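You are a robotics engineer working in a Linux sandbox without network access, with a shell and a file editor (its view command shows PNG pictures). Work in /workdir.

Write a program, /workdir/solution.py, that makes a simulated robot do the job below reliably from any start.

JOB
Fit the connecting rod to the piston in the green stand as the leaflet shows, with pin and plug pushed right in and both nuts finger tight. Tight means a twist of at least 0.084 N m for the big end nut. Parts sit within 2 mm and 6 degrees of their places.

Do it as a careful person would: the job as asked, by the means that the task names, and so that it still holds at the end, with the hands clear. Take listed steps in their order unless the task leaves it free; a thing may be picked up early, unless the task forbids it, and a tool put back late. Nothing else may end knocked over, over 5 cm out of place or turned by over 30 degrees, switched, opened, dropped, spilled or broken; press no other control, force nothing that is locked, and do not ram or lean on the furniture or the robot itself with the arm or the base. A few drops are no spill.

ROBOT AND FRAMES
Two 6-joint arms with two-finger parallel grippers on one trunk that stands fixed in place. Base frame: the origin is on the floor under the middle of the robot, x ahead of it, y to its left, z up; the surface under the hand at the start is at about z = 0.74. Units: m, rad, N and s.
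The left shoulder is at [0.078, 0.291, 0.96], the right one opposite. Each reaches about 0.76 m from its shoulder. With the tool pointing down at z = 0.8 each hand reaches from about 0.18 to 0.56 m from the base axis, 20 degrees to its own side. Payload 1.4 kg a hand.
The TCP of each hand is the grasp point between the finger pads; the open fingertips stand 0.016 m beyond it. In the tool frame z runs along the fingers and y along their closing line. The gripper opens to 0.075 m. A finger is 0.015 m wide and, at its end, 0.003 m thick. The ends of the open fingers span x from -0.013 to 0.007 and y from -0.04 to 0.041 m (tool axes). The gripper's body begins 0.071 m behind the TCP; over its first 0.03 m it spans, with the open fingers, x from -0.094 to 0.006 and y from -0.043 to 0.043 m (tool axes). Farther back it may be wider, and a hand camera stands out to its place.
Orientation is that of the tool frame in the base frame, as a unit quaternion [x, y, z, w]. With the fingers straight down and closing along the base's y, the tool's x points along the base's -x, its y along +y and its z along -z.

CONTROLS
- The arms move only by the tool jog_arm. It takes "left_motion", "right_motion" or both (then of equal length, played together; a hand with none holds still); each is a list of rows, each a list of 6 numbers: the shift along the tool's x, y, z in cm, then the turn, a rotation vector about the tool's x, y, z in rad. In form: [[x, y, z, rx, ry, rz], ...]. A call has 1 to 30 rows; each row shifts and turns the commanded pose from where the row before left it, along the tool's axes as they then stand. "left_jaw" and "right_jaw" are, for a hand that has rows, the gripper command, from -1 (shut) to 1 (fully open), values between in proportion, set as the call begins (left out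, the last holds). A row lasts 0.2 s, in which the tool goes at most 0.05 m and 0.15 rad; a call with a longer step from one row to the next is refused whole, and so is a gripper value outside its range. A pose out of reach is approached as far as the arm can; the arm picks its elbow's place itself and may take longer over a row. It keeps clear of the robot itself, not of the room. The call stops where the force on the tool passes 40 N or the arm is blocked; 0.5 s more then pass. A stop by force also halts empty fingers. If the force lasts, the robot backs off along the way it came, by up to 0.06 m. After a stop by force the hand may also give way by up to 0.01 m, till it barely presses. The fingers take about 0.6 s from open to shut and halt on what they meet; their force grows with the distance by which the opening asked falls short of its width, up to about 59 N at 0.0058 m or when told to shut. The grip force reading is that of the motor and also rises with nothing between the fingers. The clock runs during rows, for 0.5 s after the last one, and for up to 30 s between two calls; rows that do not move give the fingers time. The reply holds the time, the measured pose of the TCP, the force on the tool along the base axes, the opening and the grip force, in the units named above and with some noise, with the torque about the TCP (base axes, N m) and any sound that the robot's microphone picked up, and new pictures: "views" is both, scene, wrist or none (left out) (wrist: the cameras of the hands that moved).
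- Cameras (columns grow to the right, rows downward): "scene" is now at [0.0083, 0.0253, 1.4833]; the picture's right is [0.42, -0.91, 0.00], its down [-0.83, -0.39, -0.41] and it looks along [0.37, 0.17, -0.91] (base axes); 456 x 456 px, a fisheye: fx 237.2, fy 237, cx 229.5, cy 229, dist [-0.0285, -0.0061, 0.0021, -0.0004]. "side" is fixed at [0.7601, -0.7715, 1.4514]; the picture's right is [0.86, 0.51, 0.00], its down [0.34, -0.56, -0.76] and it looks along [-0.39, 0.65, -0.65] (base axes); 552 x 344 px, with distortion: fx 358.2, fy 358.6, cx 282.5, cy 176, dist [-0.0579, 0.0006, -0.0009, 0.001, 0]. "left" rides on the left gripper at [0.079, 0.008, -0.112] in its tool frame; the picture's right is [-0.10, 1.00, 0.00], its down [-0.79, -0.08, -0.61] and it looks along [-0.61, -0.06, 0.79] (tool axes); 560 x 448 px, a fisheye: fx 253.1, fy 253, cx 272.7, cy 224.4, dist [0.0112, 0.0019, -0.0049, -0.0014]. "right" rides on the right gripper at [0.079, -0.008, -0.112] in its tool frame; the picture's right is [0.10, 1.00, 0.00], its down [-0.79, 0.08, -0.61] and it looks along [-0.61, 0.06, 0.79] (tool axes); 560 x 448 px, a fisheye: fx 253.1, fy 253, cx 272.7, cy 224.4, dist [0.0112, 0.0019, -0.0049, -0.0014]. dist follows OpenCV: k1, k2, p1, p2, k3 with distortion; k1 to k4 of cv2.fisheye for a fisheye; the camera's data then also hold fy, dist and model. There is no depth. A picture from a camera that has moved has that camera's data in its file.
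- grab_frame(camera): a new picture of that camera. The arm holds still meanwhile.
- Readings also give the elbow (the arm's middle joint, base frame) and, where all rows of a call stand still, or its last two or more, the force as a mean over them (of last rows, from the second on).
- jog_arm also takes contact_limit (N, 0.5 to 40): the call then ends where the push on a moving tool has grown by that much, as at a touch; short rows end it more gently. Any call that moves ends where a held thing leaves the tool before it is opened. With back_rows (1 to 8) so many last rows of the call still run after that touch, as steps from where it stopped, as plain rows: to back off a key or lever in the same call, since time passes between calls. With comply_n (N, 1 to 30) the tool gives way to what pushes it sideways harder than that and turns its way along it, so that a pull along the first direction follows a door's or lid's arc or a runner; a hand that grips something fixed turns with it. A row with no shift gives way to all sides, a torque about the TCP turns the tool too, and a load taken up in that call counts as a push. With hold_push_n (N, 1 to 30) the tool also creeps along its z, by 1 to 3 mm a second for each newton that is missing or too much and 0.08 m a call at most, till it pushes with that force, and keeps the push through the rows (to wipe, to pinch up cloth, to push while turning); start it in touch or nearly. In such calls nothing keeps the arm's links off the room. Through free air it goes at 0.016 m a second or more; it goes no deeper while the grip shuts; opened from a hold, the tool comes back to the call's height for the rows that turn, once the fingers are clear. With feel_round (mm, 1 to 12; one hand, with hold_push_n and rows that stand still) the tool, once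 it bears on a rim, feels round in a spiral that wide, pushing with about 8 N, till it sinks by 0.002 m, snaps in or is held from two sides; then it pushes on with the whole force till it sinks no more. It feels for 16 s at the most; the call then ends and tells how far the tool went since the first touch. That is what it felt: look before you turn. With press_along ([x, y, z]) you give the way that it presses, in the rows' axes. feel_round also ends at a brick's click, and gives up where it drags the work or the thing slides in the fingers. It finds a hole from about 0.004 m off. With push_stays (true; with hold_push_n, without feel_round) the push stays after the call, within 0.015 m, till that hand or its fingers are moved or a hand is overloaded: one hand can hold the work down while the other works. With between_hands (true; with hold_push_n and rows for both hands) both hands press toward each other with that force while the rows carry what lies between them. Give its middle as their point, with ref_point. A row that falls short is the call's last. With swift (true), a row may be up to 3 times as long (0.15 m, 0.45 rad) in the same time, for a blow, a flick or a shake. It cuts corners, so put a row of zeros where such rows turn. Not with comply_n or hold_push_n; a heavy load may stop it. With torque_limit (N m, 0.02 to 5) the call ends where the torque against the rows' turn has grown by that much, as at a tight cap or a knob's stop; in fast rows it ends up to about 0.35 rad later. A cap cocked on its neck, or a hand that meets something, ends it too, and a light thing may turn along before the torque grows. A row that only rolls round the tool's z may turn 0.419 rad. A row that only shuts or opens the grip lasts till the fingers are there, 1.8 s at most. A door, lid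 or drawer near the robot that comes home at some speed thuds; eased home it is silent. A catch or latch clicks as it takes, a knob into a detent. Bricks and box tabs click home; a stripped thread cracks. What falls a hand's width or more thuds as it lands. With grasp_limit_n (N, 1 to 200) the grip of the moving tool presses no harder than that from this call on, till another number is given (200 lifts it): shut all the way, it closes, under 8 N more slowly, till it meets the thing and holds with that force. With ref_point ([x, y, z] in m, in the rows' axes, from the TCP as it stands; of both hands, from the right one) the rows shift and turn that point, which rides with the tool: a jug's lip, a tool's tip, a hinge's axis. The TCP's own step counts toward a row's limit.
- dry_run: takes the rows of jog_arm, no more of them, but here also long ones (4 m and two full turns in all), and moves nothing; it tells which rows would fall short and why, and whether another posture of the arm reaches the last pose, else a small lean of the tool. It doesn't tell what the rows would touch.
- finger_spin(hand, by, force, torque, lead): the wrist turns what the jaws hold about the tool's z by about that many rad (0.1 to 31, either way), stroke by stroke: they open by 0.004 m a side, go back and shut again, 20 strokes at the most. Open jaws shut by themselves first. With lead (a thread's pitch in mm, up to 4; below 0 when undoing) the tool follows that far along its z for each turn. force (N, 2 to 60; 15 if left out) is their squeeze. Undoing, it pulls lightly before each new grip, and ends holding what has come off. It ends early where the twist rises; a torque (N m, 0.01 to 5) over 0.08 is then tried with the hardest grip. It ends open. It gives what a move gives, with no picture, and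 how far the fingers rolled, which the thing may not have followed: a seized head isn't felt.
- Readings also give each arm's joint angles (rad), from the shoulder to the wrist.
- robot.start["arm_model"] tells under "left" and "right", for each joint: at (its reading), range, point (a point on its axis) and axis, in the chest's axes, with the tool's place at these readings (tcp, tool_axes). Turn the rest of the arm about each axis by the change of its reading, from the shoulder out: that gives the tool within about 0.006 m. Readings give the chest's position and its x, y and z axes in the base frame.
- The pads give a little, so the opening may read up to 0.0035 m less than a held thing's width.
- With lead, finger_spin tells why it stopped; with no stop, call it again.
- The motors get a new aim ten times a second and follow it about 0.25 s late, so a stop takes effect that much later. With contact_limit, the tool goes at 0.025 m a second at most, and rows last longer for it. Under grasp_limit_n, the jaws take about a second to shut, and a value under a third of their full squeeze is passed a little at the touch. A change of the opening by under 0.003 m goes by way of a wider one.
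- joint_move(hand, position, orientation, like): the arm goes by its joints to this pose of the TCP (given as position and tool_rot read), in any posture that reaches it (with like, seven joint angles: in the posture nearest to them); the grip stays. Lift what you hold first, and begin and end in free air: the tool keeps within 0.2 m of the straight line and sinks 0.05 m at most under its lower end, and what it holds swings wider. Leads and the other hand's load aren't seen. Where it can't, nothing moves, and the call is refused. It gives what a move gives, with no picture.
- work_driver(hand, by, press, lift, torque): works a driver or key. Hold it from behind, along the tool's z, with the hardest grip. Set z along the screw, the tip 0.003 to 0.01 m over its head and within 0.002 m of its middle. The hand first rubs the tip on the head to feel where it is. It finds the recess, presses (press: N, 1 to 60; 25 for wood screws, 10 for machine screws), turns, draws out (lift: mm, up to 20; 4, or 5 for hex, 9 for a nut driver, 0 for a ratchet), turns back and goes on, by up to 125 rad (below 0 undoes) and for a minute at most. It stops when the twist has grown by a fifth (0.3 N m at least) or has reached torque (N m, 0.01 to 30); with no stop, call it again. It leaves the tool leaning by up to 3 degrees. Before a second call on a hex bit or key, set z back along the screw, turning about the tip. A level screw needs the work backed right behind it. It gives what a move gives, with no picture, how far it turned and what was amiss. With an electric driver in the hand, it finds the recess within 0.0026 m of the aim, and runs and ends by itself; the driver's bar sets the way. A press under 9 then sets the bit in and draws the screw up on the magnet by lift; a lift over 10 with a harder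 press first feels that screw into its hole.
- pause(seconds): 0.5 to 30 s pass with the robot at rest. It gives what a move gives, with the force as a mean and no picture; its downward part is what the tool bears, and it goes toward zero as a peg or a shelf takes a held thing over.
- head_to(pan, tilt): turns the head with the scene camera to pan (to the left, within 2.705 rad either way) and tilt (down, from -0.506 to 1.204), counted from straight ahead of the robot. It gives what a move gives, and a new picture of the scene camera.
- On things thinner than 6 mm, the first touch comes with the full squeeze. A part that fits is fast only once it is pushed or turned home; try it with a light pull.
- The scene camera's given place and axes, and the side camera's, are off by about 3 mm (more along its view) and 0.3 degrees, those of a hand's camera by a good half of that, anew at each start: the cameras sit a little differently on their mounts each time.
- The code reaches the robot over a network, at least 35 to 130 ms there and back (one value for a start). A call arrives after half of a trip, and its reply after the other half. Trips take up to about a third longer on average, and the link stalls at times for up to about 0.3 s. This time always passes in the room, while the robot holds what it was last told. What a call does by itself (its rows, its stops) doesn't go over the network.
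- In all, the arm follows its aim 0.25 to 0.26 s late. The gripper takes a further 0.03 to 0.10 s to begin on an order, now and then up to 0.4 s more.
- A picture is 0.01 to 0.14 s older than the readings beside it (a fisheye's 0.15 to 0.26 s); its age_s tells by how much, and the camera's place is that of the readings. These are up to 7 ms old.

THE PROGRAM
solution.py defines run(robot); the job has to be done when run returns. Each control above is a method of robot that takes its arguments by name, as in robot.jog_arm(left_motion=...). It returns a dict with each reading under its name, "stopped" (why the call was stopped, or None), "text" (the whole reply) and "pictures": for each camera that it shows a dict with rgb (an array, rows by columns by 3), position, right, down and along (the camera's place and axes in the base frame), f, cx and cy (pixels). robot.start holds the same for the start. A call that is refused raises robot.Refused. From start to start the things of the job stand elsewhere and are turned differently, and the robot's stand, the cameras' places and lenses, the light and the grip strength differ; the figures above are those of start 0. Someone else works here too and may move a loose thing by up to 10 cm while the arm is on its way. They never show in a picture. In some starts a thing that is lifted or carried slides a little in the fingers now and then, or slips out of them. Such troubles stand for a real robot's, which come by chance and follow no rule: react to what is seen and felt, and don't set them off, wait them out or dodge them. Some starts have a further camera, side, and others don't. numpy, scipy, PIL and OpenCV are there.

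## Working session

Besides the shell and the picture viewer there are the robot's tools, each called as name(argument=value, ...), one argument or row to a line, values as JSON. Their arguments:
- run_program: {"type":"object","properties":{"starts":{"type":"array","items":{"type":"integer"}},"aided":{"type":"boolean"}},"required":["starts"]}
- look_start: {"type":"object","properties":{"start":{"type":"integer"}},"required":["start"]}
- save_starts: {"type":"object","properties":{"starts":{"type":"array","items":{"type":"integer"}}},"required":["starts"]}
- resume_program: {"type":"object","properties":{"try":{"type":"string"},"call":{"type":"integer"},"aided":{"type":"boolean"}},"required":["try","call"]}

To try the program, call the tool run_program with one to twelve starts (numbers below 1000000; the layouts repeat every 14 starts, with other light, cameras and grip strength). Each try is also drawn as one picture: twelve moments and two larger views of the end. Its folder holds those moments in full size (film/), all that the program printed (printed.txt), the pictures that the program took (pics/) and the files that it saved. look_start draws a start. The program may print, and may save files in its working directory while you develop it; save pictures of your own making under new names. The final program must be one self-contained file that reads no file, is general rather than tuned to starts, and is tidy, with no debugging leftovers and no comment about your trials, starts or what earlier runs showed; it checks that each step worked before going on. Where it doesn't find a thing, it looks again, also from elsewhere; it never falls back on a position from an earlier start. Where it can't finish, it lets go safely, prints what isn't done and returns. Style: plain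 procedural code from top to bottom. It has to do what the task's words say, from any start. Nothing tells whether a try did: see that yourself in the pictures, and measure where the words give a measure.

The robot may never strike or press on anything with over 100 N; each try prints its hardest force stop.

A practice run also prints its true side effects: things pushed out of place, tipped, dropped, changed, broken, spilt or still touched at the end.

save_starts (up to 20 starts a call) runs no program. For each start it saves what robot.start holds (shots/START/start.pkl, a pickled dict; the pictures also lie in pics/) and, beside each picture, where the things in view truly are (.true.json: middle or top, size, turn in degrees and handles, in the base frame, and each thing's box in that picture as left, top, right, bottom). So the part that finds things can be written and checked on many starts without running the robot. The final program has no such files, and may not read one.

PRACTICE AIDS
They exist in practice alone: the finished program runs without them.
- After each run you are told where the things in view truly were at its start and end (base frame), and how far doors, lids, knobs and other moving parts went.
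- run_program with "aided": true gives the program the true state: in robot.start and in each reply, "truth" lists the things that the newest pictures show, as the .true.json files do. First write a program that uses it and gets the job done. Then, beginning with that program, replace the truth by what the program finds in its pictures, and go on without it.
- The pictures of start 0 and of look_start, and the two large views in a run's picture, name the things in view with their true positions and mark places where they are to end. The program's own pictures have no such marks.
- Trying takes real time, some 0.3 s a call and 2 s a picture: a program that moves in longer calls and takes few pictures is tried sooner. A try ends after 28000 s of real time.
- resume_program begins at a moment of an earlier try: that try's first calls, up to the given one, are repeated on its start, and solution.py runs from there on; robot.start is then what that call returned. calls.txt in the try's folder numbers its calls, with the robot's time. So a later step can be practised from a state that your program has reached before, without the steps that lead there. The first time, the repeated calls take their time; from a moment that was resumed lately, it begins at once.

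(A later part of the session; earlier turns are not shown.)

View /workdir/v/scenes.png

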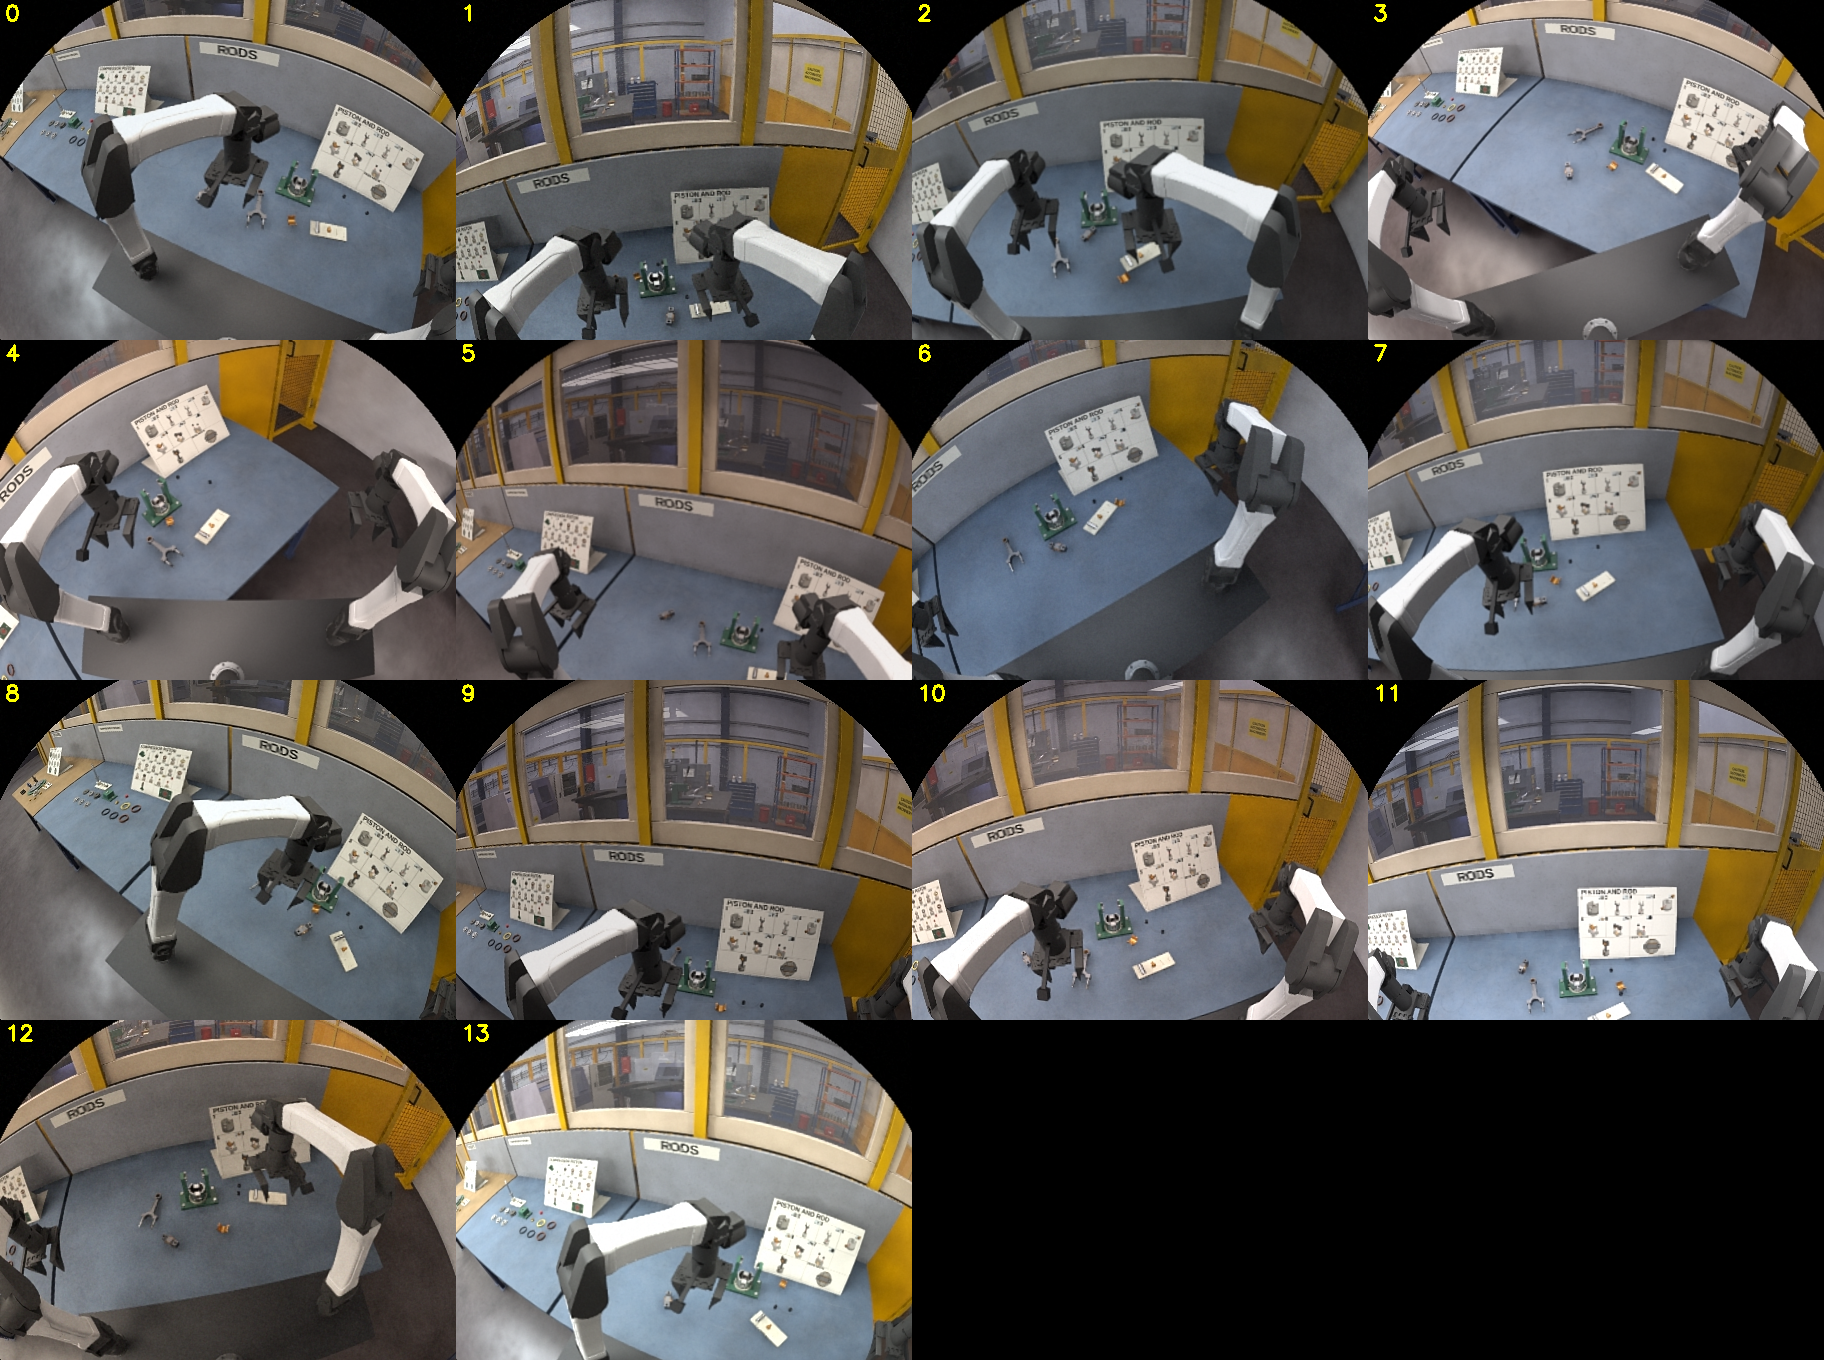

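View /workdir/v/s0.png

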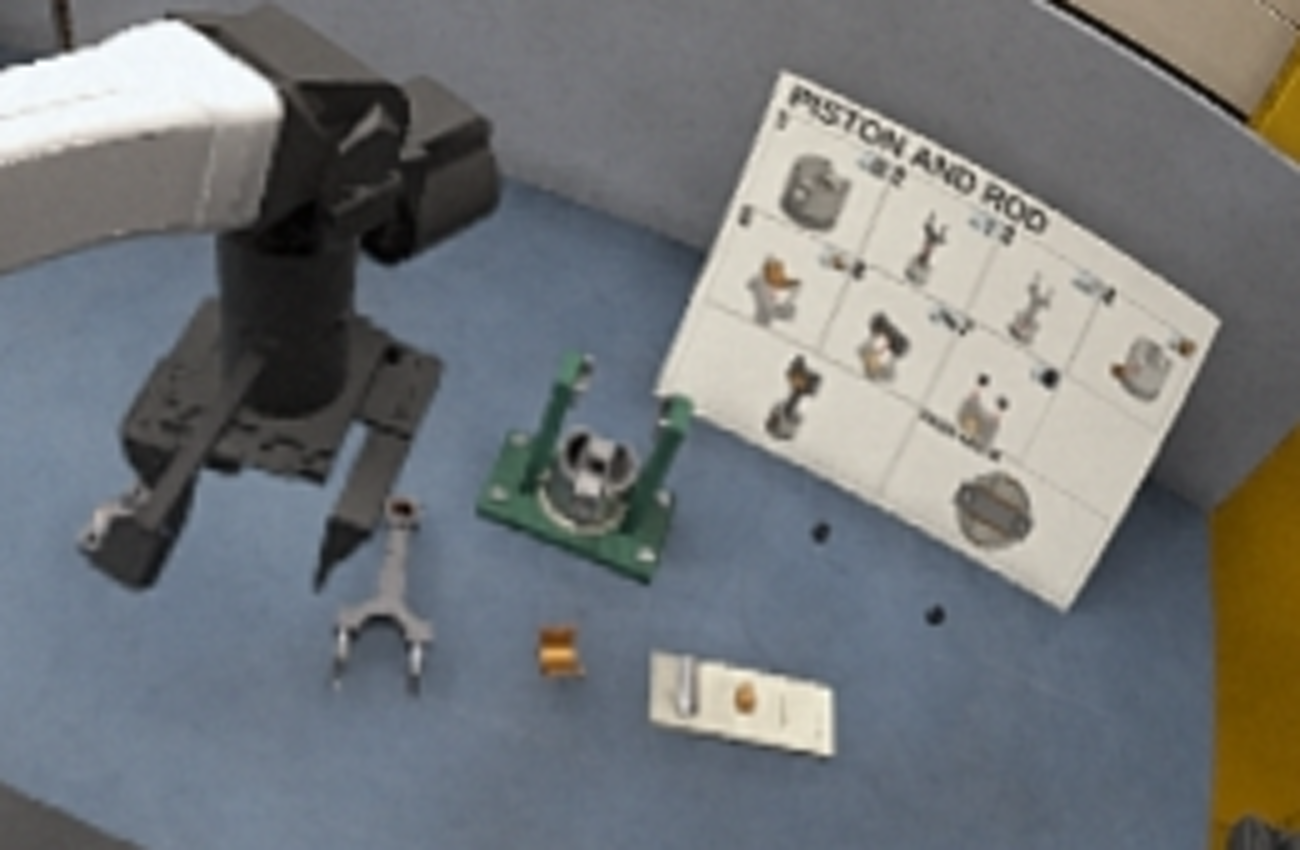

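```bash
mkdir -p /workdir/dev; cd /workdir/dev; cat > kin.py <<'EOF'
import numpy as np, cv2, pickle, time
from scipy.spatial.transform import Rotation as Rot

def rotv(v):
    return cv2.Rodrigues(np.asarray(v, float).reshape(3, 1))[0]
def logr(R):
    return Rot.from_matrix(R).as_rotvec()
def pose(R=None, p=(0, 0, 0)):
    T = np.eye(4)
    if R is not None: T[:3, :3] = R
    T[:3, 3] = p
    return T
def inv(T):
    return pose(T[:3, :3].T, -T[:3, :3].T @ T[:3, 3])
def unit(v):
    v = np.asarray(v, float); return v / np.linalg.norm(v)
def ortho(M):
    u, _, vt = np.linalg.svd(M); return u @ vt
JI = [0, 1, 3, 4, 5, 6]
def make_arm(start, hand):
    m = start['arm_model'][hand]
    C = np.array(start['chest axes']).T; c = np.array(start['chest position'])
    return dict(at=np.array(m['at'])[JI], rng=np.array(m['range'])[JI], pt=np.array(m['point'])[JI] @ C.T + c,
                ax=np.array([unit(a) for a in np.array(m['axis'])[JI] @ C.T]),
                T0=pose(ortho(C @ np.array(m['tool_axes']).T), C @ np.array(m['tcp']) + c))
def fk(a, q, jac=False):
    R = np.eye(3); t = np.zeros(3); axs = []; pts = []
    for i in range(6):
        axs.append(R @ a['ax'][i]); pts.append(R @ a['pt'][i] + t)
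        Ri = rotv(a['ax'][i] * (q[i] - a['at'][i]))
        t = t + R @ (a['pt'][i] - Ri @ a['pt'][i]); R = R @ Ri
    T = pose(R, t) @ a['T0']
    if not jac: return T
    axs = np.array(axs); pts = np.array(pts)
    return T, np.vstack([np.cross(axs, T[:3, 3] - pts).T, axs.T]), pts
def ik(a, T, q0=None, it=60, margin=0.0):
    q = np.array(a['at'] if q0 is None else q0, float)
    for _ in range(it):
        F, J, _ = fk(a, q, True)
        e = np.r_[T[:3, 3] - F[:3, 3], 0.3 * logr(T[:3, :3] @ F[:3, :3].T)]
        if np.linalg.norm(e) < 1e-5: break
        J[3:] *= 0.3
        dq = J.T @ np.linalg.solve(J @ J.T + 2e-5 * np.eye(6), e)
        dq *= min(1, 0.4 / np.abs(dq).max())
        q = np.clip(q + dq, a['rng'][:, 0] + margin, a['rng'][:, 1] - margin)
    return q, np.linalg.norm(e)
def tool_R(az, tilt, roll=0.0):
    """fingers lean by tilt from straight down toward azimuth az"""
    return rotv([0, 0, az]) @ rotv([0, -tilt, 0]) @ np.diag([-1., 1, -1]) @ rotv([0, 0, roll])
EOF
python3 -c "
from kin import *
np.set_printoptions(precision=3,suppress=True,linewidth=150)
d=pickle.load(open('../shots/0/start.pkl','rb'))
a=make_arm(d,'left')
print(a['T0']); print(Rot.from_quat(d['left_tool_rot']).as_matrix())
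print(np.linalg.norm(np.diff(a['pt'],axis=0),axis=1))
for P in ([.57,0.026,.92],[.57,0.,.88],[.52,0,.79],[.62,0,.79],[.62,-0.05,.92]):
  print(P)
  for tilt in range(0,121,15):
    s=''
    for az in range(-130,71,10):
        q,e=ik(a,pose(tool_R(np.radians(az),np.radians(tilt)),P))
        s+=' %4d'%az if e<1e-3 else '    .'
    print('%3d'%tilt,s)
"
```

```text
[[-1.     0.005  0.006  0.298]
 [ 0.005  1.     0.009  0.156]
 [-0.006  0.009 -1.     0.981]
 [ 0.     0.     0.     1.   ]]
[[-1.     0.006  0.008]
 [ 0.006  1.     0.008]
 [-0.008  0.008 -1.   ]]
[0.046 0.264 0.252 0.084 0.053]
[0.57, 0.026, 0.92]
  0     .    .    .    .    .    .    .    .    .    .    .    .    .    .    .    .    .    .    .    .    .
 15     .    .    .    .    .    .    .    .    .    .    .    .    .    .    .    .    .    .    .    .    .
 30     .    .    .    .    .    .    .    .    .  -40  -30  -20    .    .    .    .    .    .    .    .    .
 45     .    .    .    .    .  -80  -70  -60  -50  -40  -30  -20  -10    0   10   20    .    .    .    .    .
 60     .    .    .    .  -90  -80  -70  -60  -50  -40  -30  -20  -10    0   10   20   30    .    .    .    .
 75     .    .    .    .  -90  -80  -70  -60  -50  -40  -30  -20  -10    0   10   20   30   40    .    .    .
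 90     .    .    .    .  -90  -80  -70  -60  -50  -40  -30  -20  -10    0   10   20   30   40    .    .    .
105     .    .    .    .    .    .    .    .    .    .    .    .    .    .    .    .    .    .    .    .    .
120     .    .    .    .    .    .    .    .    .    .    .    .    .    .    .    .    .    .    .    .    .
[0.57, 0.0, 0.88]
  0     .    .    .    .    .    .    .    .    .    .    .    .    .    .    .    .    .    .    .    .    .
 15     .    .    .    .    .    .    .    .    .    .    .    .    .    .    .    .    .    .    .    .    .
 30     .    .    .    .    .    .    .    .  -50  -40  -30  -20    .    .    .    .    .    .    .    .    .
 45     .    .    .    .    .  -80  -70  -60  -50  -40  -30  -20  -10    0   10   20    .    .    .    .    .
 60     .    .    .    .  -90  -80  -70  -60  -50  -40  -30  -20  -10    0   10   20   30    .    .    .    .
 75     .    .    . -100  -90  -80  -70  -60  -50  -40  -30  -20  -10    0   10   20   30    .    .    .    .
 90     .    .    . -100  -90  -80  -70  -60  -50  -40  -30  -20  -10    0   10   20   30   40    .    .    .
105     .    .    .    .    .    .    .    .    .    .    .    .    .    .    .    .    .    .    .    .    .
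120     .    .    .    .    .    .    .    .    .    .    .    .    .    .    .    .    .    .    .    .    .
[0.52, 0, 0.79]
  0     .    .    .    .    .    .    .    .    .    .    .    .    .    .    .    .    .    .    .    .    .
 15     .    .    .    .    .    .    .  -60  -50  -40  -30  -20  -10    .    .    .    .    .    .    .    .
 30     .    .    . -100  -90  -80  -70  -60  -50  -40  -30  -20  -10    0   10   20   30   40    .    .    .
 45     .    . -110 -100  -90  -80  -70  -60  -50  -40  -30  -20  -10    0   10   20   30   40    .    .    .
 60     .    . -110 -100  -90  -80  -70  -60  -50  -40  -30  -20  -10    0   10   20   30   40    .    .    .
 75     .    .    . -100  -90  -80  -70  -60  -50  -40  -30  -20  -10    0   10   20   30   40    .    .    .
 90     .    .    . -100  -90  -80  -70  -60    .    .    .    .  -10    0   10   20   30    .    .    .    .
105     .    .    .    .    .    .    .    .    .    .    .    .    .    .    .    .    .    .    .    .    .
120     .    .    .    .    .    .    .    .    .    .    .    .    .    .    .    .    .    .    .    .    .
[0.62, 0, 0.79]
  0     .    .    .    .    .    .    .    .    .    .    .    .    .    .    .    .    .    .    .    .    .
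 15     .    .    .    .    .    .    .    .    .    .    .    .    .    .    .    .    .    .    .    .    .
 30     .    .    .    .    .    .    .    .    .    .    .    .    .    .    .    .    .    .    .    .    .
 45     .    .    .    .    .    .  -70  -60  -50  -40  -30  -20  -10    0   10    .    .    .    .    .    .
 60     .    .    .    .    .  -80  -70  -60  -50  -40  -30  -20  -10    0   10   20    .    .    .    .    .
 75     .    .    .    .  -90  -80  -70  -60  -50  -40  -30  -20  -10    0   10   20   30    .    .    .    .
 90     .    .    .    .  -90  -80  -70  -60  -50  -40  -30  -20  -10    0   10   20   30   40    .    .    .
105     .    .    .    .    .  -80  -70    .    .    .    .    .    .    .   10   20    .    .    .    .    .
120     .    .    .    .    .    .    .    .    .    .    .    .    .    .    .    .    .    .    .    .    .
[0.62, -0.05, 0.92]
  0     .    .    .    .    .    .    .    .    .    .    .    .    .    .    .    .    .    .    .    .    .
 15     .    .    .    .    .    .    .    .    .    .    .    .    .    .    .    .    .    .    .    .    .
 30     .    .    .    .    .    .    .    .    .    .    .    .    .    .    .    .    .    .    .    .    .
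 45     .    .    .    .    .    .    .    .    .    .    .    .    .    .    .    .    .    .    .    .    .
 60     .    .    .    .    .    .  -70  -60  -50  -40  -30  -20  -10    0    .    .    .    .    .    .    .
 75     .    .    .    .    .  -80  -70  -60  -50  -40  -30  -20  -10    0   10   20    .    .    .    .    .
 90     .    .    .    .  -90  -80  -70  -60  -50  -40  -30  -20  -10    0   10   20   30    .    .    .    .
105     .    .    .    .    .  -80  -70  -60  -50  -40  -30  -20  -10    0   10   20    .    .    .    .    .
120     .    .    .    .    .  -80    .    .    .    .    .    .    .    .    .    .    .    .    .    .    .
```

```bash
cd /workdir/dev; cat > mv0.py <<'EOF'

S = {}
def meas(r, hand):
    return pose(Rot.from_quat(r[hand + '_tool_rot']).as_matrix(), r[hand + '_position'])
def rows_between(A, B, step=0.04, turn=0.12):
    w = logr(A[:3, :3].T @ B[:3, :3]); d = B[:3, 3] - A[:3, 3]
    n = int(max(1, np.ceil(np.linalg.norm(d) / step), np.ceil(np.linalg.norm(w) / turn)))
    return [[*(100 * (A[:3, :3] @ rotv(w * i / n)).T @ d / n).tolist(), *(w / n).tolist()] for i in range(n)]
def jog(robot, hand, rows, jaw=None, **kw):
    kw[hand + '_motion'] = rows
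    if jaw is not None: kw[hand + '_jaw'] = jaw
    S['r'] = robot.jog_arm(**kw)
    return S['r']
def go(robot, hand, T, **kw):
    rows = rows_between(meas(S['r'], hand), T)
    for i in range(0, len(rows), 30):
        r = jog(robot, hand, rows[i:i + 30], **kw)
    M = meas(r, hand)
    print(hand, 'err mm', np.round(1000 * (M[:3, 3] - T[:3, 3]), 1), 'deg', np.round(np.degrees(logr(M[:3, :3] @ T[:3, :3].T)), 2), r['stopped'], r[hand + '_ft_force'])
    return r
def snap(robot, cam, name):
    r = robot.grab_frame(camera=cam)
    pickle.dump(dict(r, prev={k: v for k, v in S['r'].items() if k != 'pictures'}), open(name + '.pkl', 'wb'))
    return r
D = np.radians
EOF
cat > e1.py <<'EOF'
def run(robot):
    S['r'] = robot.start
    import os; print(os.getcwd(), dir(robot))
    print(robot.start.get('truth'))
    r = robot.head_to(pan=0.0, tilt=0.95); print(r['text'], r.keys()); S['r'] = r
    for i in range(3):
        r = jog(robot, 'left', [[0]*6]); print(r['left_position'], r['left_tool_rot'])
    print(r['text'])
    for i, (p, az, tilt) in enumerate([((.50, -.26, 1.0), 0, 35), ((.60, -.15, .98), 0, 35), ((.60, -.26, .98), 0, 35), ((.60, -.36, .98), 0, 35), ((.62, -.15, .90), 0, 35), ((.62, -.26, .90), 0, 35), ((.62, -.36, .90), 0, 35), ((.68, -.36, 1.0), 0, 55), ((.68, -.26, 1.0), 0, 55), ((.68, -.15, 1.0), 0, 55)]):
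        go(robot, 'right', pose(tool_R(D(az), D(tilt)), p))
        r = snap(robot, 'right', 'leaf%d' % i)
    print(r['text'], r.keys())
    go(robot, 'right', pose(tool_R(0, 0), (.3, -.4, .98)))
    for i, (p, az, tilt) in enumerate([((.50, .03, .92), -30, 20), ((.57, .0, .93), -30, 40), ((.60, .0, .93), 0, 55), ((.58, -.04, .93), -70, 55), ((.49, .0, .86), 0, 30),  ((.48, .0, .80), 0, 30), ((.45, .05, .80), -20, 0)]):
        go(robot, 'left', pose(tool_R(D(az), D(tilt)), p))
        r = snap(robot, 'left', 'stand%d' % i)
EOF
cat kin.py mv0.py e1.py > ../solution.py
```

```text
(no output)
```

run_program(
  starts=[0],
  aided=true,
)

```text
start 0: the program ran to its end; ended at 34 s after 39 calls; force stops 0; side effects: none; picture: runs/002_start0/film.png
truly, at the start (base frame, m): connecting rod middle [0.432, 0.104, 0.749], turned -76.0 degrees; gudgeon pin middle [0.45, -0.119, 0.758], turned -76.0 degrees; pin plug middle [0.462, -0.163, 0.758], turned -76.0 degrees; bearing shell middle [0.437, -0.025, 0.75], turned 27.0 degrees; rod cap middle [0.402, 0.307, 0.752], turned -13.0 degrees; big end nut middle [0.645, -0.196, 0.746], turned 20.0 degrees; big end nut middle [0.617, -0.313, 0.746], turned 2.0 degrees; engine piston middle [0.57, 0.0, 0.781], turned -90.0 degrees; pin block middle [0.462, -0.167, 0.747], turned -76.0 degrees
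truly, at the end (base frame, m): connecting rod middle [0.432, 0.104, 0.749], turned -76.0 degrees; gudgeon pin middle [0.45, -0.119, 0.758], turned -76.0 degrees; pin plug middle [0.462, -0.163, 0.758], turned -76.0 degrees; bearing shell middle [0.437, -0.025, 0.75], turned 27.0 degrees; rod cap middle [0.402, 0.307, 0.752], turned -13.0 degrees; big end nut middle [0.645, -0.196, 0.746], turned 20.0 degrees; big end nut middle [0.617, -0.313, 0.746], turned 2.0 degrees; engine piston middle [0.57, 0.0, 0.781], turned -90.0 degrees; pin block middle [0.462, -0.167, 0.747], turned -76.0 degrees; leaflet middle [0.798, -0.243, 0.873], turned -93.0 degrees
tures'])
[0.2983, 0.1558, 0.981] [0.002, 1.0, 0.004, 0.004]
[0.2983, 0.1558, 0.981] [0.002, 1.0, 0.004, 0.004]
[0.2983, 0.1558, 0.981] [0.002, 1.0, 0.004, 0.004]
clock: 3.6
left_position: [0.2983, 0.1558, 0.981]
left_tool_rot: [0.002, 1.0, 0.004, 0.004]
left_ft_force: [0.8, -0.1, -0.1]
left_mean force: [0.25, -0.2, -0.14]
left_ft_torque: [0.01, 0.0, -0.01]
left_finger_gap: 0.075
left_finger_force: 0.1
left_joint angles: [0.478, 0.169, 0.0, 1.637, 1.333, 1.581, 0.475]
left_elbow: [0.1169, 0.2698, 1.22]
right_position: [0.2594, -0.4702, 0.9773]
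right_tool_rot: [0.005, 1.0, -0.004, -0.003]
right_ft_force: [0.8, -0.3, -0.1]
right_mean force: [0.04, -0.39, 0.07]
right_ft_torque: [0.0, 0.01, 0.03]
right_finger_gap: 0.075
right_finger_force: 0.1
right_joint angles: [-0.606, 0.096, 0.0, 1.737, 1.309, 1.58, -0.595]
right_elbow: [0.0969, -0.3261, 1.223]
left joints allow a turn about the tool's z of: [2.618, -1.571]
chest position: [-0.0001, -0.0, 0.9601]
chest axes: [[1.0, 0.0, 0.0], [0.0, 1.0, 0.0], [0.0, 0.0, 1.0]]
head pan, tilt: [-0.002, 0.948]
right err mm [-10.4   1.2  -0.2] deg [0.24 1.54 1.52] None [-2.8, -0.1, -1.2]
right err mm [25.6 -1.8 20.3] deg [ 1.3  -5.39 -0.31] None [-2.5, -0.5, -1.0]
right err mm [-14.   -6.8 -16.5] deg [-1.72  4.73 -3.31] None [4.3, -0.1, 1.0]
right err mm [ -5.    0.5 -11.8] deg [0.33 1.76 0.47] None [-0.1, -0.2, -0.4]
right err mm [-0.5  7.  19.5] deg [ 0.42 -1.98  3.62] None [-4.1, -1.4, -0.7]
right err mm [ -0.6  -9.3 -18.9] deg [-0.93  1.5  -3.9 ] None [4.5, -0.8, 0.0]
right err mm [ 1.9  1.  -2.5] deg [ 0.21 -0.38 -0.29] None [0.0, -0.2, -1.3]
right err mm [-2.9  3.7  1.4] deg [-0.18  1.    1.59] None [0.3, -0.3, -0.3]
right err mm [ 0.4 13.2  3.2] deg [ 0.47 -0.28  2.83] None [1.6, 1.1, -0.1]
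right err mm [ 6.3  1.6 29.2] deg [ 0.82 -4.33 -0.09] None [-4.2, -0.8, -1.7]
taken dict_keys(['stopped', 'text', 'taken', 'truth', 'pictures'])
right err mm [-7.2  6.4  1.6] deg [-0.11  1.26 -3.55] None [1.7, -0.3, 0.8]
left err mm [-3.   5.1  2.9] deg [0.19 0.35 1.45] None [-3.4, 2.0, -1.1]
left err mm [-3.6 -4.3  4. ] deg [ 0.28  0.54 -0.56] None [1.0, -0.8, 1.1]
left err mm [  2.1  -3.2 -10. ] deg [ 0.56  0.84 -3.07] None [0.5, -0.1, -0.7]
left err mm [ 7.6 -0.9 14.4] deg [-1.87 -3.09  4.45] None [-5.8, 2.1, -1.1]
left err mm [1.  2.8 1.6] deg [-0.37 -0.05 -4.37] None [-3.1, 3.1, -0.5]
left err mm [-8.3  4.9 -4.9] deg [1.48 2.23 1.11] None [0.4, -0.2, 0.8]
left err mm [ 7.  -4.7  0.8] deg [-0.62 -3.5   2.39] None [-3.7, 2.2, 0.1]
```

```bash
cd /workdir; ls -R runs/002_start0 | head -100; head -c 3000 runs/002_start0/printed.txt; head -20 runs/002_start0/calls.txt | cut -c1-250
```

```text
runs/002_start0:
calls.txt
film
film.png
leaf0.pkl
leaf1.pkl
leaf2.pkl
leaf3.pkl
leaf4.pkl
leaf5.pkl
leaf6.pkl
leaf7.pkl
leaf8.pkl
leaf9.pkl
pics
printed.txt
solution.py
stand0.pkl
stand1.pkl
stand2.pkl
stand3.pkl
stand4.pkl
stand5.pkl
stand6.pkl

runs/002_start0/film:
00_0s.png
01_1s.png
02_1s.png
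03_7s.png
04_13s.png
05_13s.png
06_21s.png
07_21s.png
08_28s.png
09_34s.png
10_34s.png
11_34s.png

runs/002_start0/pics:
000_left.json
000_left.png
000_right.json
000_right.png
000_scene.json
000_scene.png
000_side.json
000_side.png
001_scene.json
001_scene.png
006_right.json
006_right.png
009_right.json
009_right.png
011_right.json
011_right.png
013_right.json
013_right.png
015_right.json
015_right.png
018_right.json
018_right.png
020_right.json
020_right.png
022_right.json
022_right.png
024_right.json
024_right.png
026_right.json
026_right.png
030_left.json
030_left.png
032_left.json
032_left.png
034_left.json
034_left.png
037_left.json
037_left.png
039_left.json
039_left.png
041_left.json
041_left.png
044_left.json
044_left.png
/workdir/runs/002_start0 ['Refused', '__class__', '__delattr__', '__dict__', '__dir__', '__doc__', '__eq__', '__firstlineno__', '__format__', '__ge__', '__getattr__', '__getattribute__', '__getstate__', '__gt__', '__hash__', '__init__', '__init_subclass__', '__le__', '__lt__', '__module__', '__ne__', '__new__', '__reduce__', '__reduce_ex__', '__repr__', '__setattr__', '__sizeof__', '__static_attributes__', '__str__', '__subclasshook__', '__weakref__', '_answer', '_n', 'start']
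[{'name': 'connecting rod', 'centre': [0.432, 0.104, 0.749], 'size': [0.066, 0.019, 0.158], 'yaw': -76.0, 'tilt': 90, 'foot_top_z': [0.74, 0.759]}, {'name': 'gudgeon pin', 'centre': [0.45, -0.119, 0.758], 'size': [0.016, 0.016, 0.041], 'yaw': -76.0, 'tilt': 90, 'foot_top_z': [0.75, 0.766]}, {'name': 'pin plug', 'centre': [0.462, -0.163, 0.758], 'size': [0.016, 0.016, 0.02], 'yaw': -76.0, 'tilt': 90, 'foot_top_z': [0.749, 0.766]}, {'name': 'bearing shell', 'centre': [0.437, -0.025, 0.75], 'size': [0.04, 0.025, 0.02], 'yaw': 27.0, 'tilt': 0, 'foot_top_z': [0.74, 0.76]}, {'name': 'rod cap', 'centre': [0.402, 0.307, 0.752], 'size': [0.066, 0.019, 0.024], 'yaw': -13.0, 'tilt': 0, 'foot_top_z': [0.74, 0.764]}, {'name': 'big end nut', 'centre': [0.645, -0.196, 0.746], 'size': [0.013, 0.015, 0.013], 'yaw': 20.0, 'tilt': 0, 'foot_top_z': [0.74, 0.753]}, {'name': 'big end nut', 'centre': [0.617, -0.313, 0.746], 'size': [0.013, 0.015, 0.013], 'yaw': 2.0, 'tilt': 0, 'foot_top_z': [0.74, 0.753]}, {'name': 'engine piston', 'centre': [0.57, 0.0, 0.781], 'size': [0.06, 0.06, 0.054], 'yaw': -90.0, 'tilt': 0, 'foot_top_z': [0.754, 0.808]}, {'name': 'pin block', 'centre': [0.462, -0.167, 0.747], 'size': [0.146, 0.056, 0.014], 'yaw': -76.0, 'tilt': 0, 'foot_top_z': [0.74, 0.754]}]
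clock: 1.4
left_position: [0.2983, 0.1558, 0.981]
left_tool_rot: [0.002, 1.0, 0.004, 0.004]
left_ft_force: [-1.2, -0.5, 0.1]
left_ft_torque: [0.03, 0.03, 0.0]
left_finger_gap: 0.075
left_finger_force: 0.1
left_joint angles: [0.478, 0.169, 0.0, 1.637, 1.333, 1.581, 0.475]
left_elbow: [0.1169, 0.2698, 1.22]
right_position: [0.2594, -0.4702, 0.9773]
right_tool_rot: [0.005, 1.0, -0.004, -0.003]
right_ft_force: [0.8, 0.6, -0.1]
right_ft_torque: [-0.05, 0.04, -0.03]
right_finger_gap: 0.075
right_finger_force: 0.1
right_joint angles: [-0.607, 0.096, 0.0, 1.737, 1.309, 1.58, -0.595]
right_elbow: [0.0969, -0.3261, 1.223]
chest position: [-0.0001, -0.0, 0.9601]
chest axes: [[1.0, 0.0, 0.0], [0.0, 1.0, 0.0], [0.0, 0.0, 1.0]]
head pan, tilt: [-0.002, 0.948] dict_keys(['stopped', 'text', 'clock', 'left_position', 'left_tool_rot', 'left_ft_force', 'left_ft_torque', 'left_finger_gap', 'left_finger_force', 'left_joint angles', 'left_elbow', 'right_position', 'right_tool_rot', 'right_ft_force', 'right_ft_torque', 'right_finger_gap', 'right_finger_force', 'right_joint angles', 'right_elbow', 'chest position', 'chest axes', 'head pan, tilt', 'truth', 'pictures'])
[0.2983, 0.1558, 0.981] [0.002, 1.0, 0.004, 0.004]
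[0.2983, 0.1558, 0.9811 1.4 s head_to
2 2.1 s jog_arm
3 2.9 s jog_arm
4 3.6 s jog_arm
5 6.0 s jog_arm
6 6.0 s grab_frame
7 7.4 s jog_arm
8 7.4 s grab_frame
9 8.6 s jog_arm
10 8.7 s grab_frame
11 9.9 s jog_arm
12 10.0 s grab_frame
13 11.7 s jog_arm
14 11.8 s grab_frame
15 12.9 s jog_arm
16 13.0 s grab_frame
17 14.2 s jog_arm
18 14.2 s grab_frame
19 15.4 s jog_arm
20 15.4 s grab_frame
```

View /workdir/runs/002_start0/film.png

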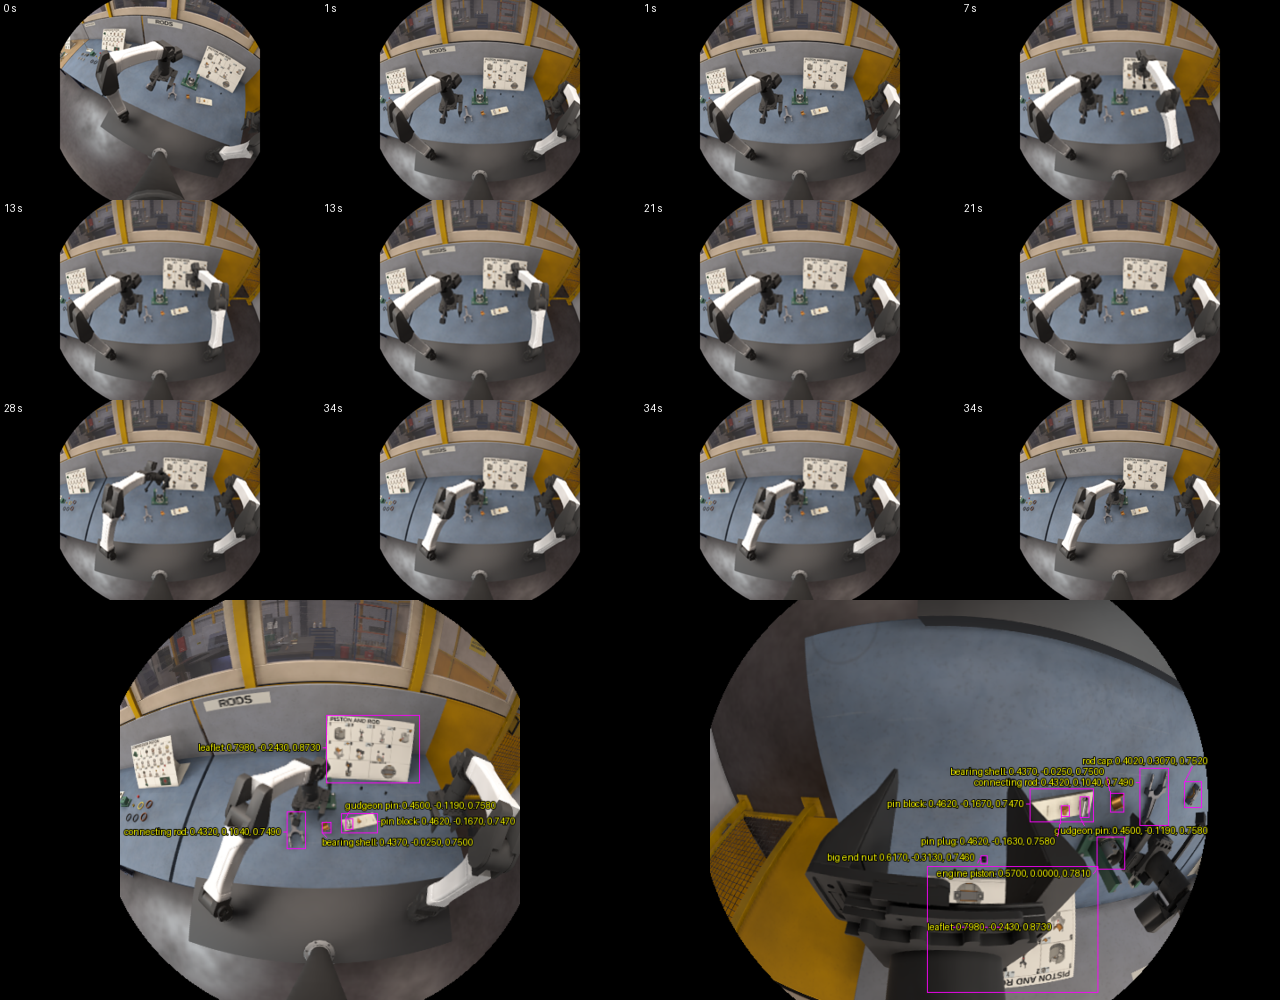

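```bash
cd /workdir; cat > dev/show.py <<'EOF'
import sys,pickle,cv2,numpy as np
# show.py out cols scale crop(x0,y0,x1,y1|-) files...
out,cols,sc,crop=sys.argv[1],int(sys.argv[2]),float(sys.argv[3]),sys.argv[4]
ims=[]
for f in sys.argv[5:]:
    if f.endswith('.pkl'):
        d=pickle.load(open(f,'rb')); im=(list(d['pictures'].values())[0] if 'pictures' in d else d)['rgb'][:,:,::-1]
    else: im=cv2.imread(f)
    wrist=im.shape[:2]==(448,560)
    if crop!='-':
        x0,y0,x1,y1=map(int,crop.split(',')); im=im[y0:y1,x0:x1]
    if wrist: im=im[::-1,::-1]
    im=cv2.resize(np.ascontiguousarray(im),None,fx=sc,fy=sc,interpolation=cv2.INTER_CUBIC if sc>1 else cv2.INTER_AREA)
    cv2.putText(im,f.split('/')[-1][:-4],(3,14),0,0.5,(0,255,255),1)
    ims.append(im)
H=max(i.shape[0] for i in ims);W=max(i.shape[1] for i in ims)
ims=[np.pad(i,((0,H-i.shape[0]),(0,W-i.shape[1]),(0,0))) for i in ims]
while len(ims)%cols: ims.append(np.zeros_like(ims[0]))
cv2.imwrite('/workdir/v/'+out+'.png',np.vstack([np.hstack(ims[i:i+cols]) for i in range(0,len(ims),cols)]))
EOF
python3 dev/show.py a 3 1 - runs/002_start0/leaf{0,2,4,5,8,9}.pkl; python3 dev/show.py b 3 1 - runs/002_start0/stand{0,1,2,3,4,5}.pkl
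```

```text
(no output)
```

View /workdir/v/a.png

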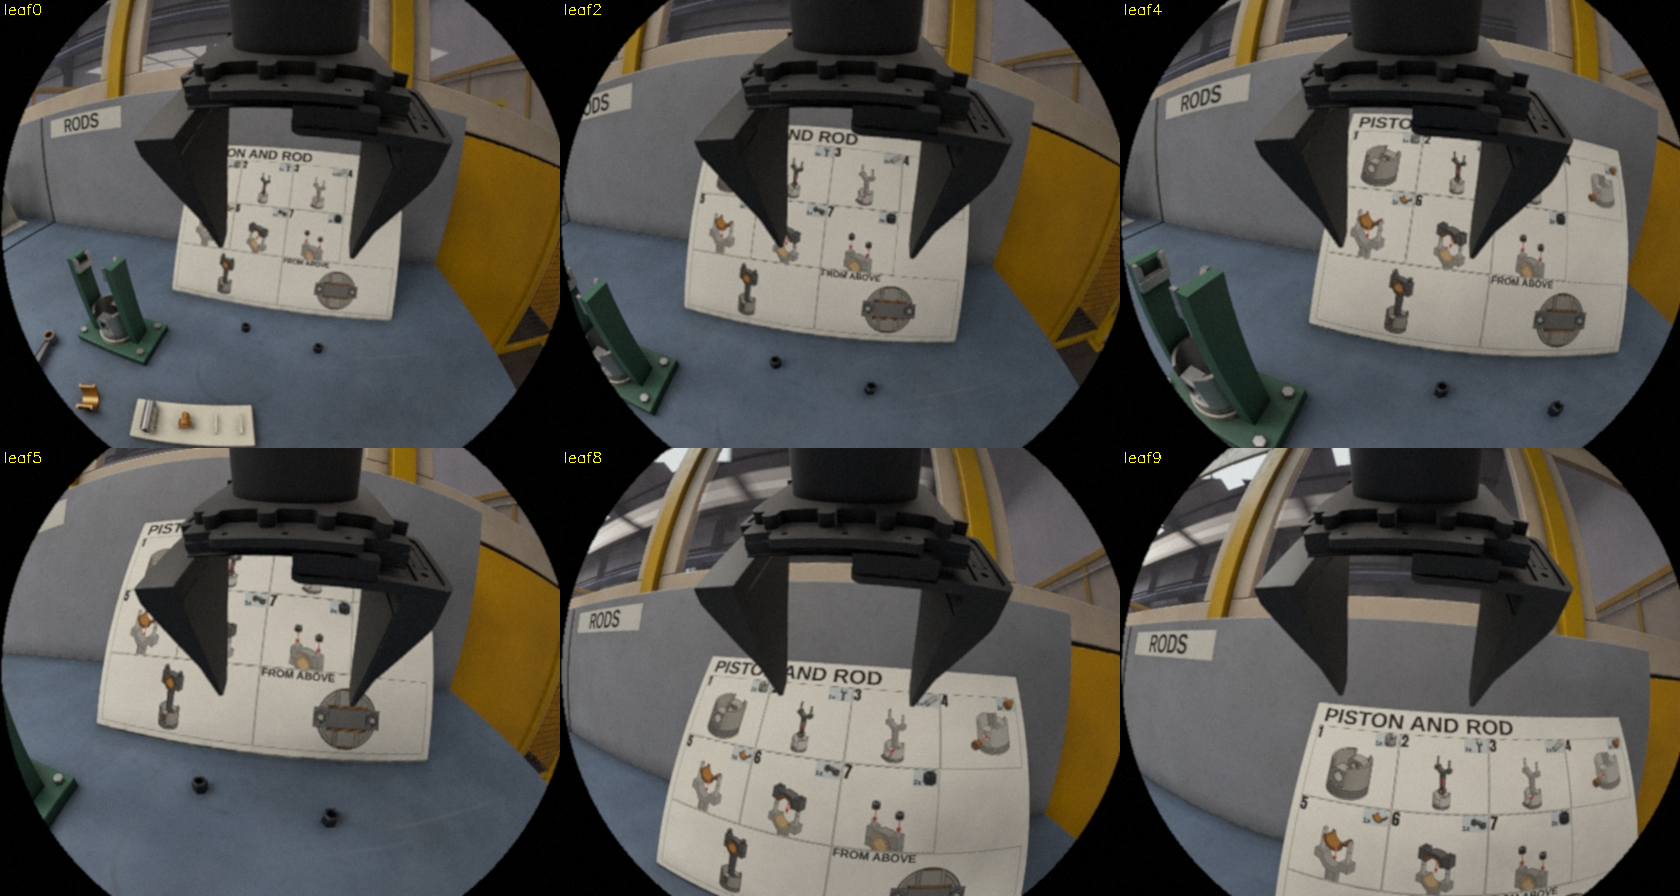

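View /workdir/v/b.png

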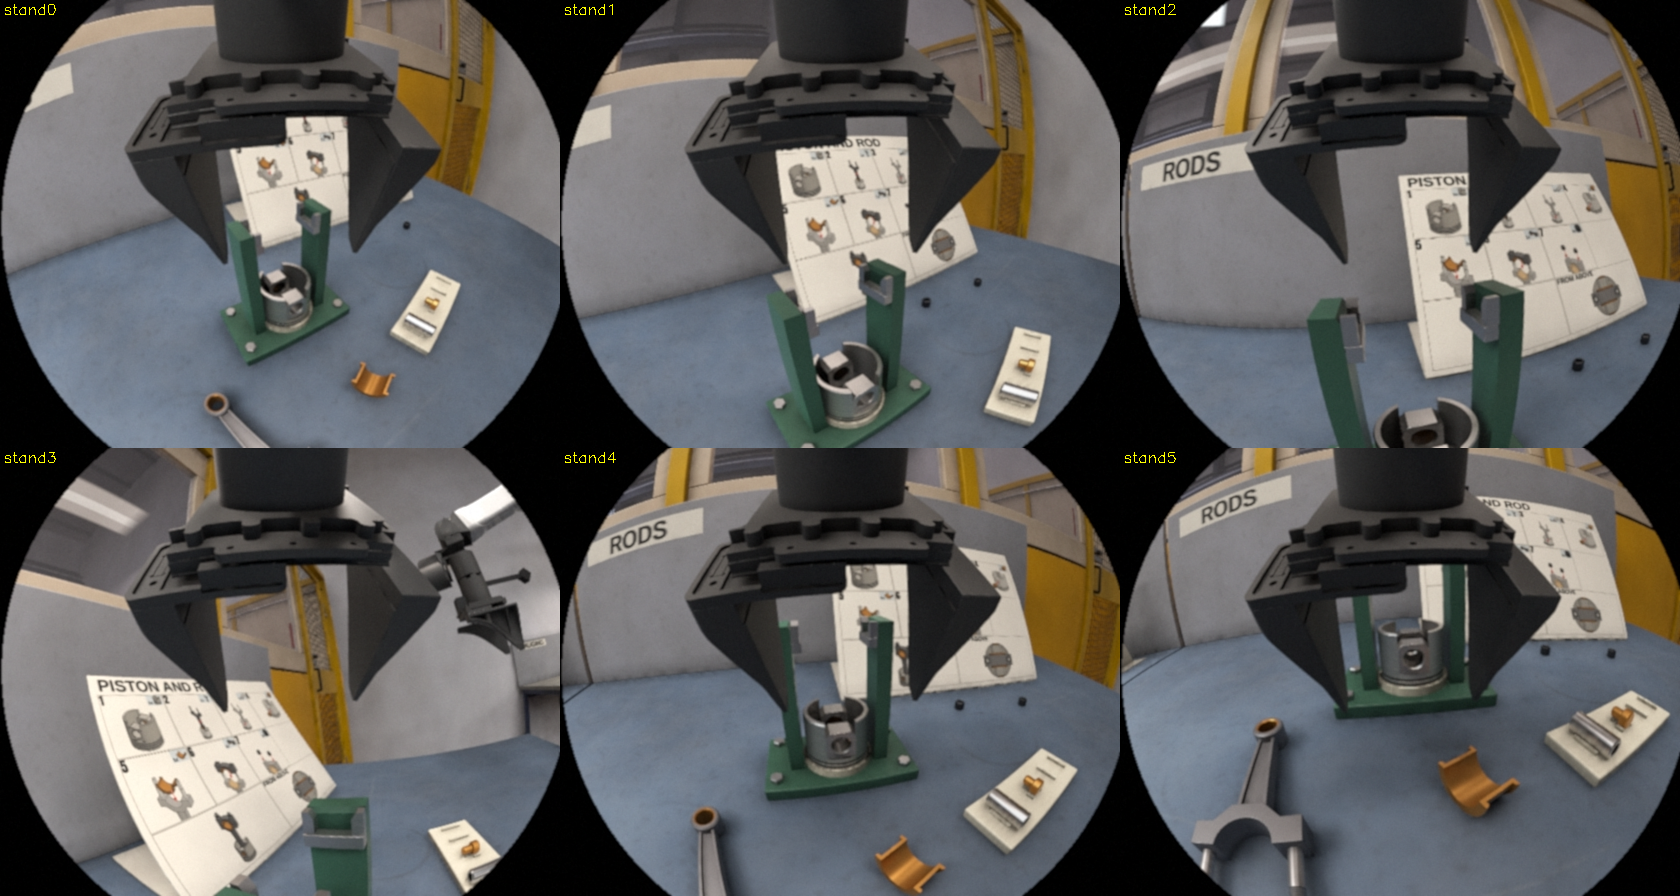

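```bash
cd /workdir; python3 dev/show.py a 1 4 80,0,480,250 runs/002_start0/leaf8.pkl;python3 dev/show.py b 2 3 180,0,480,250 runs/002_start0/leaf{7,6}.pkl
```

```text
(no output)
```

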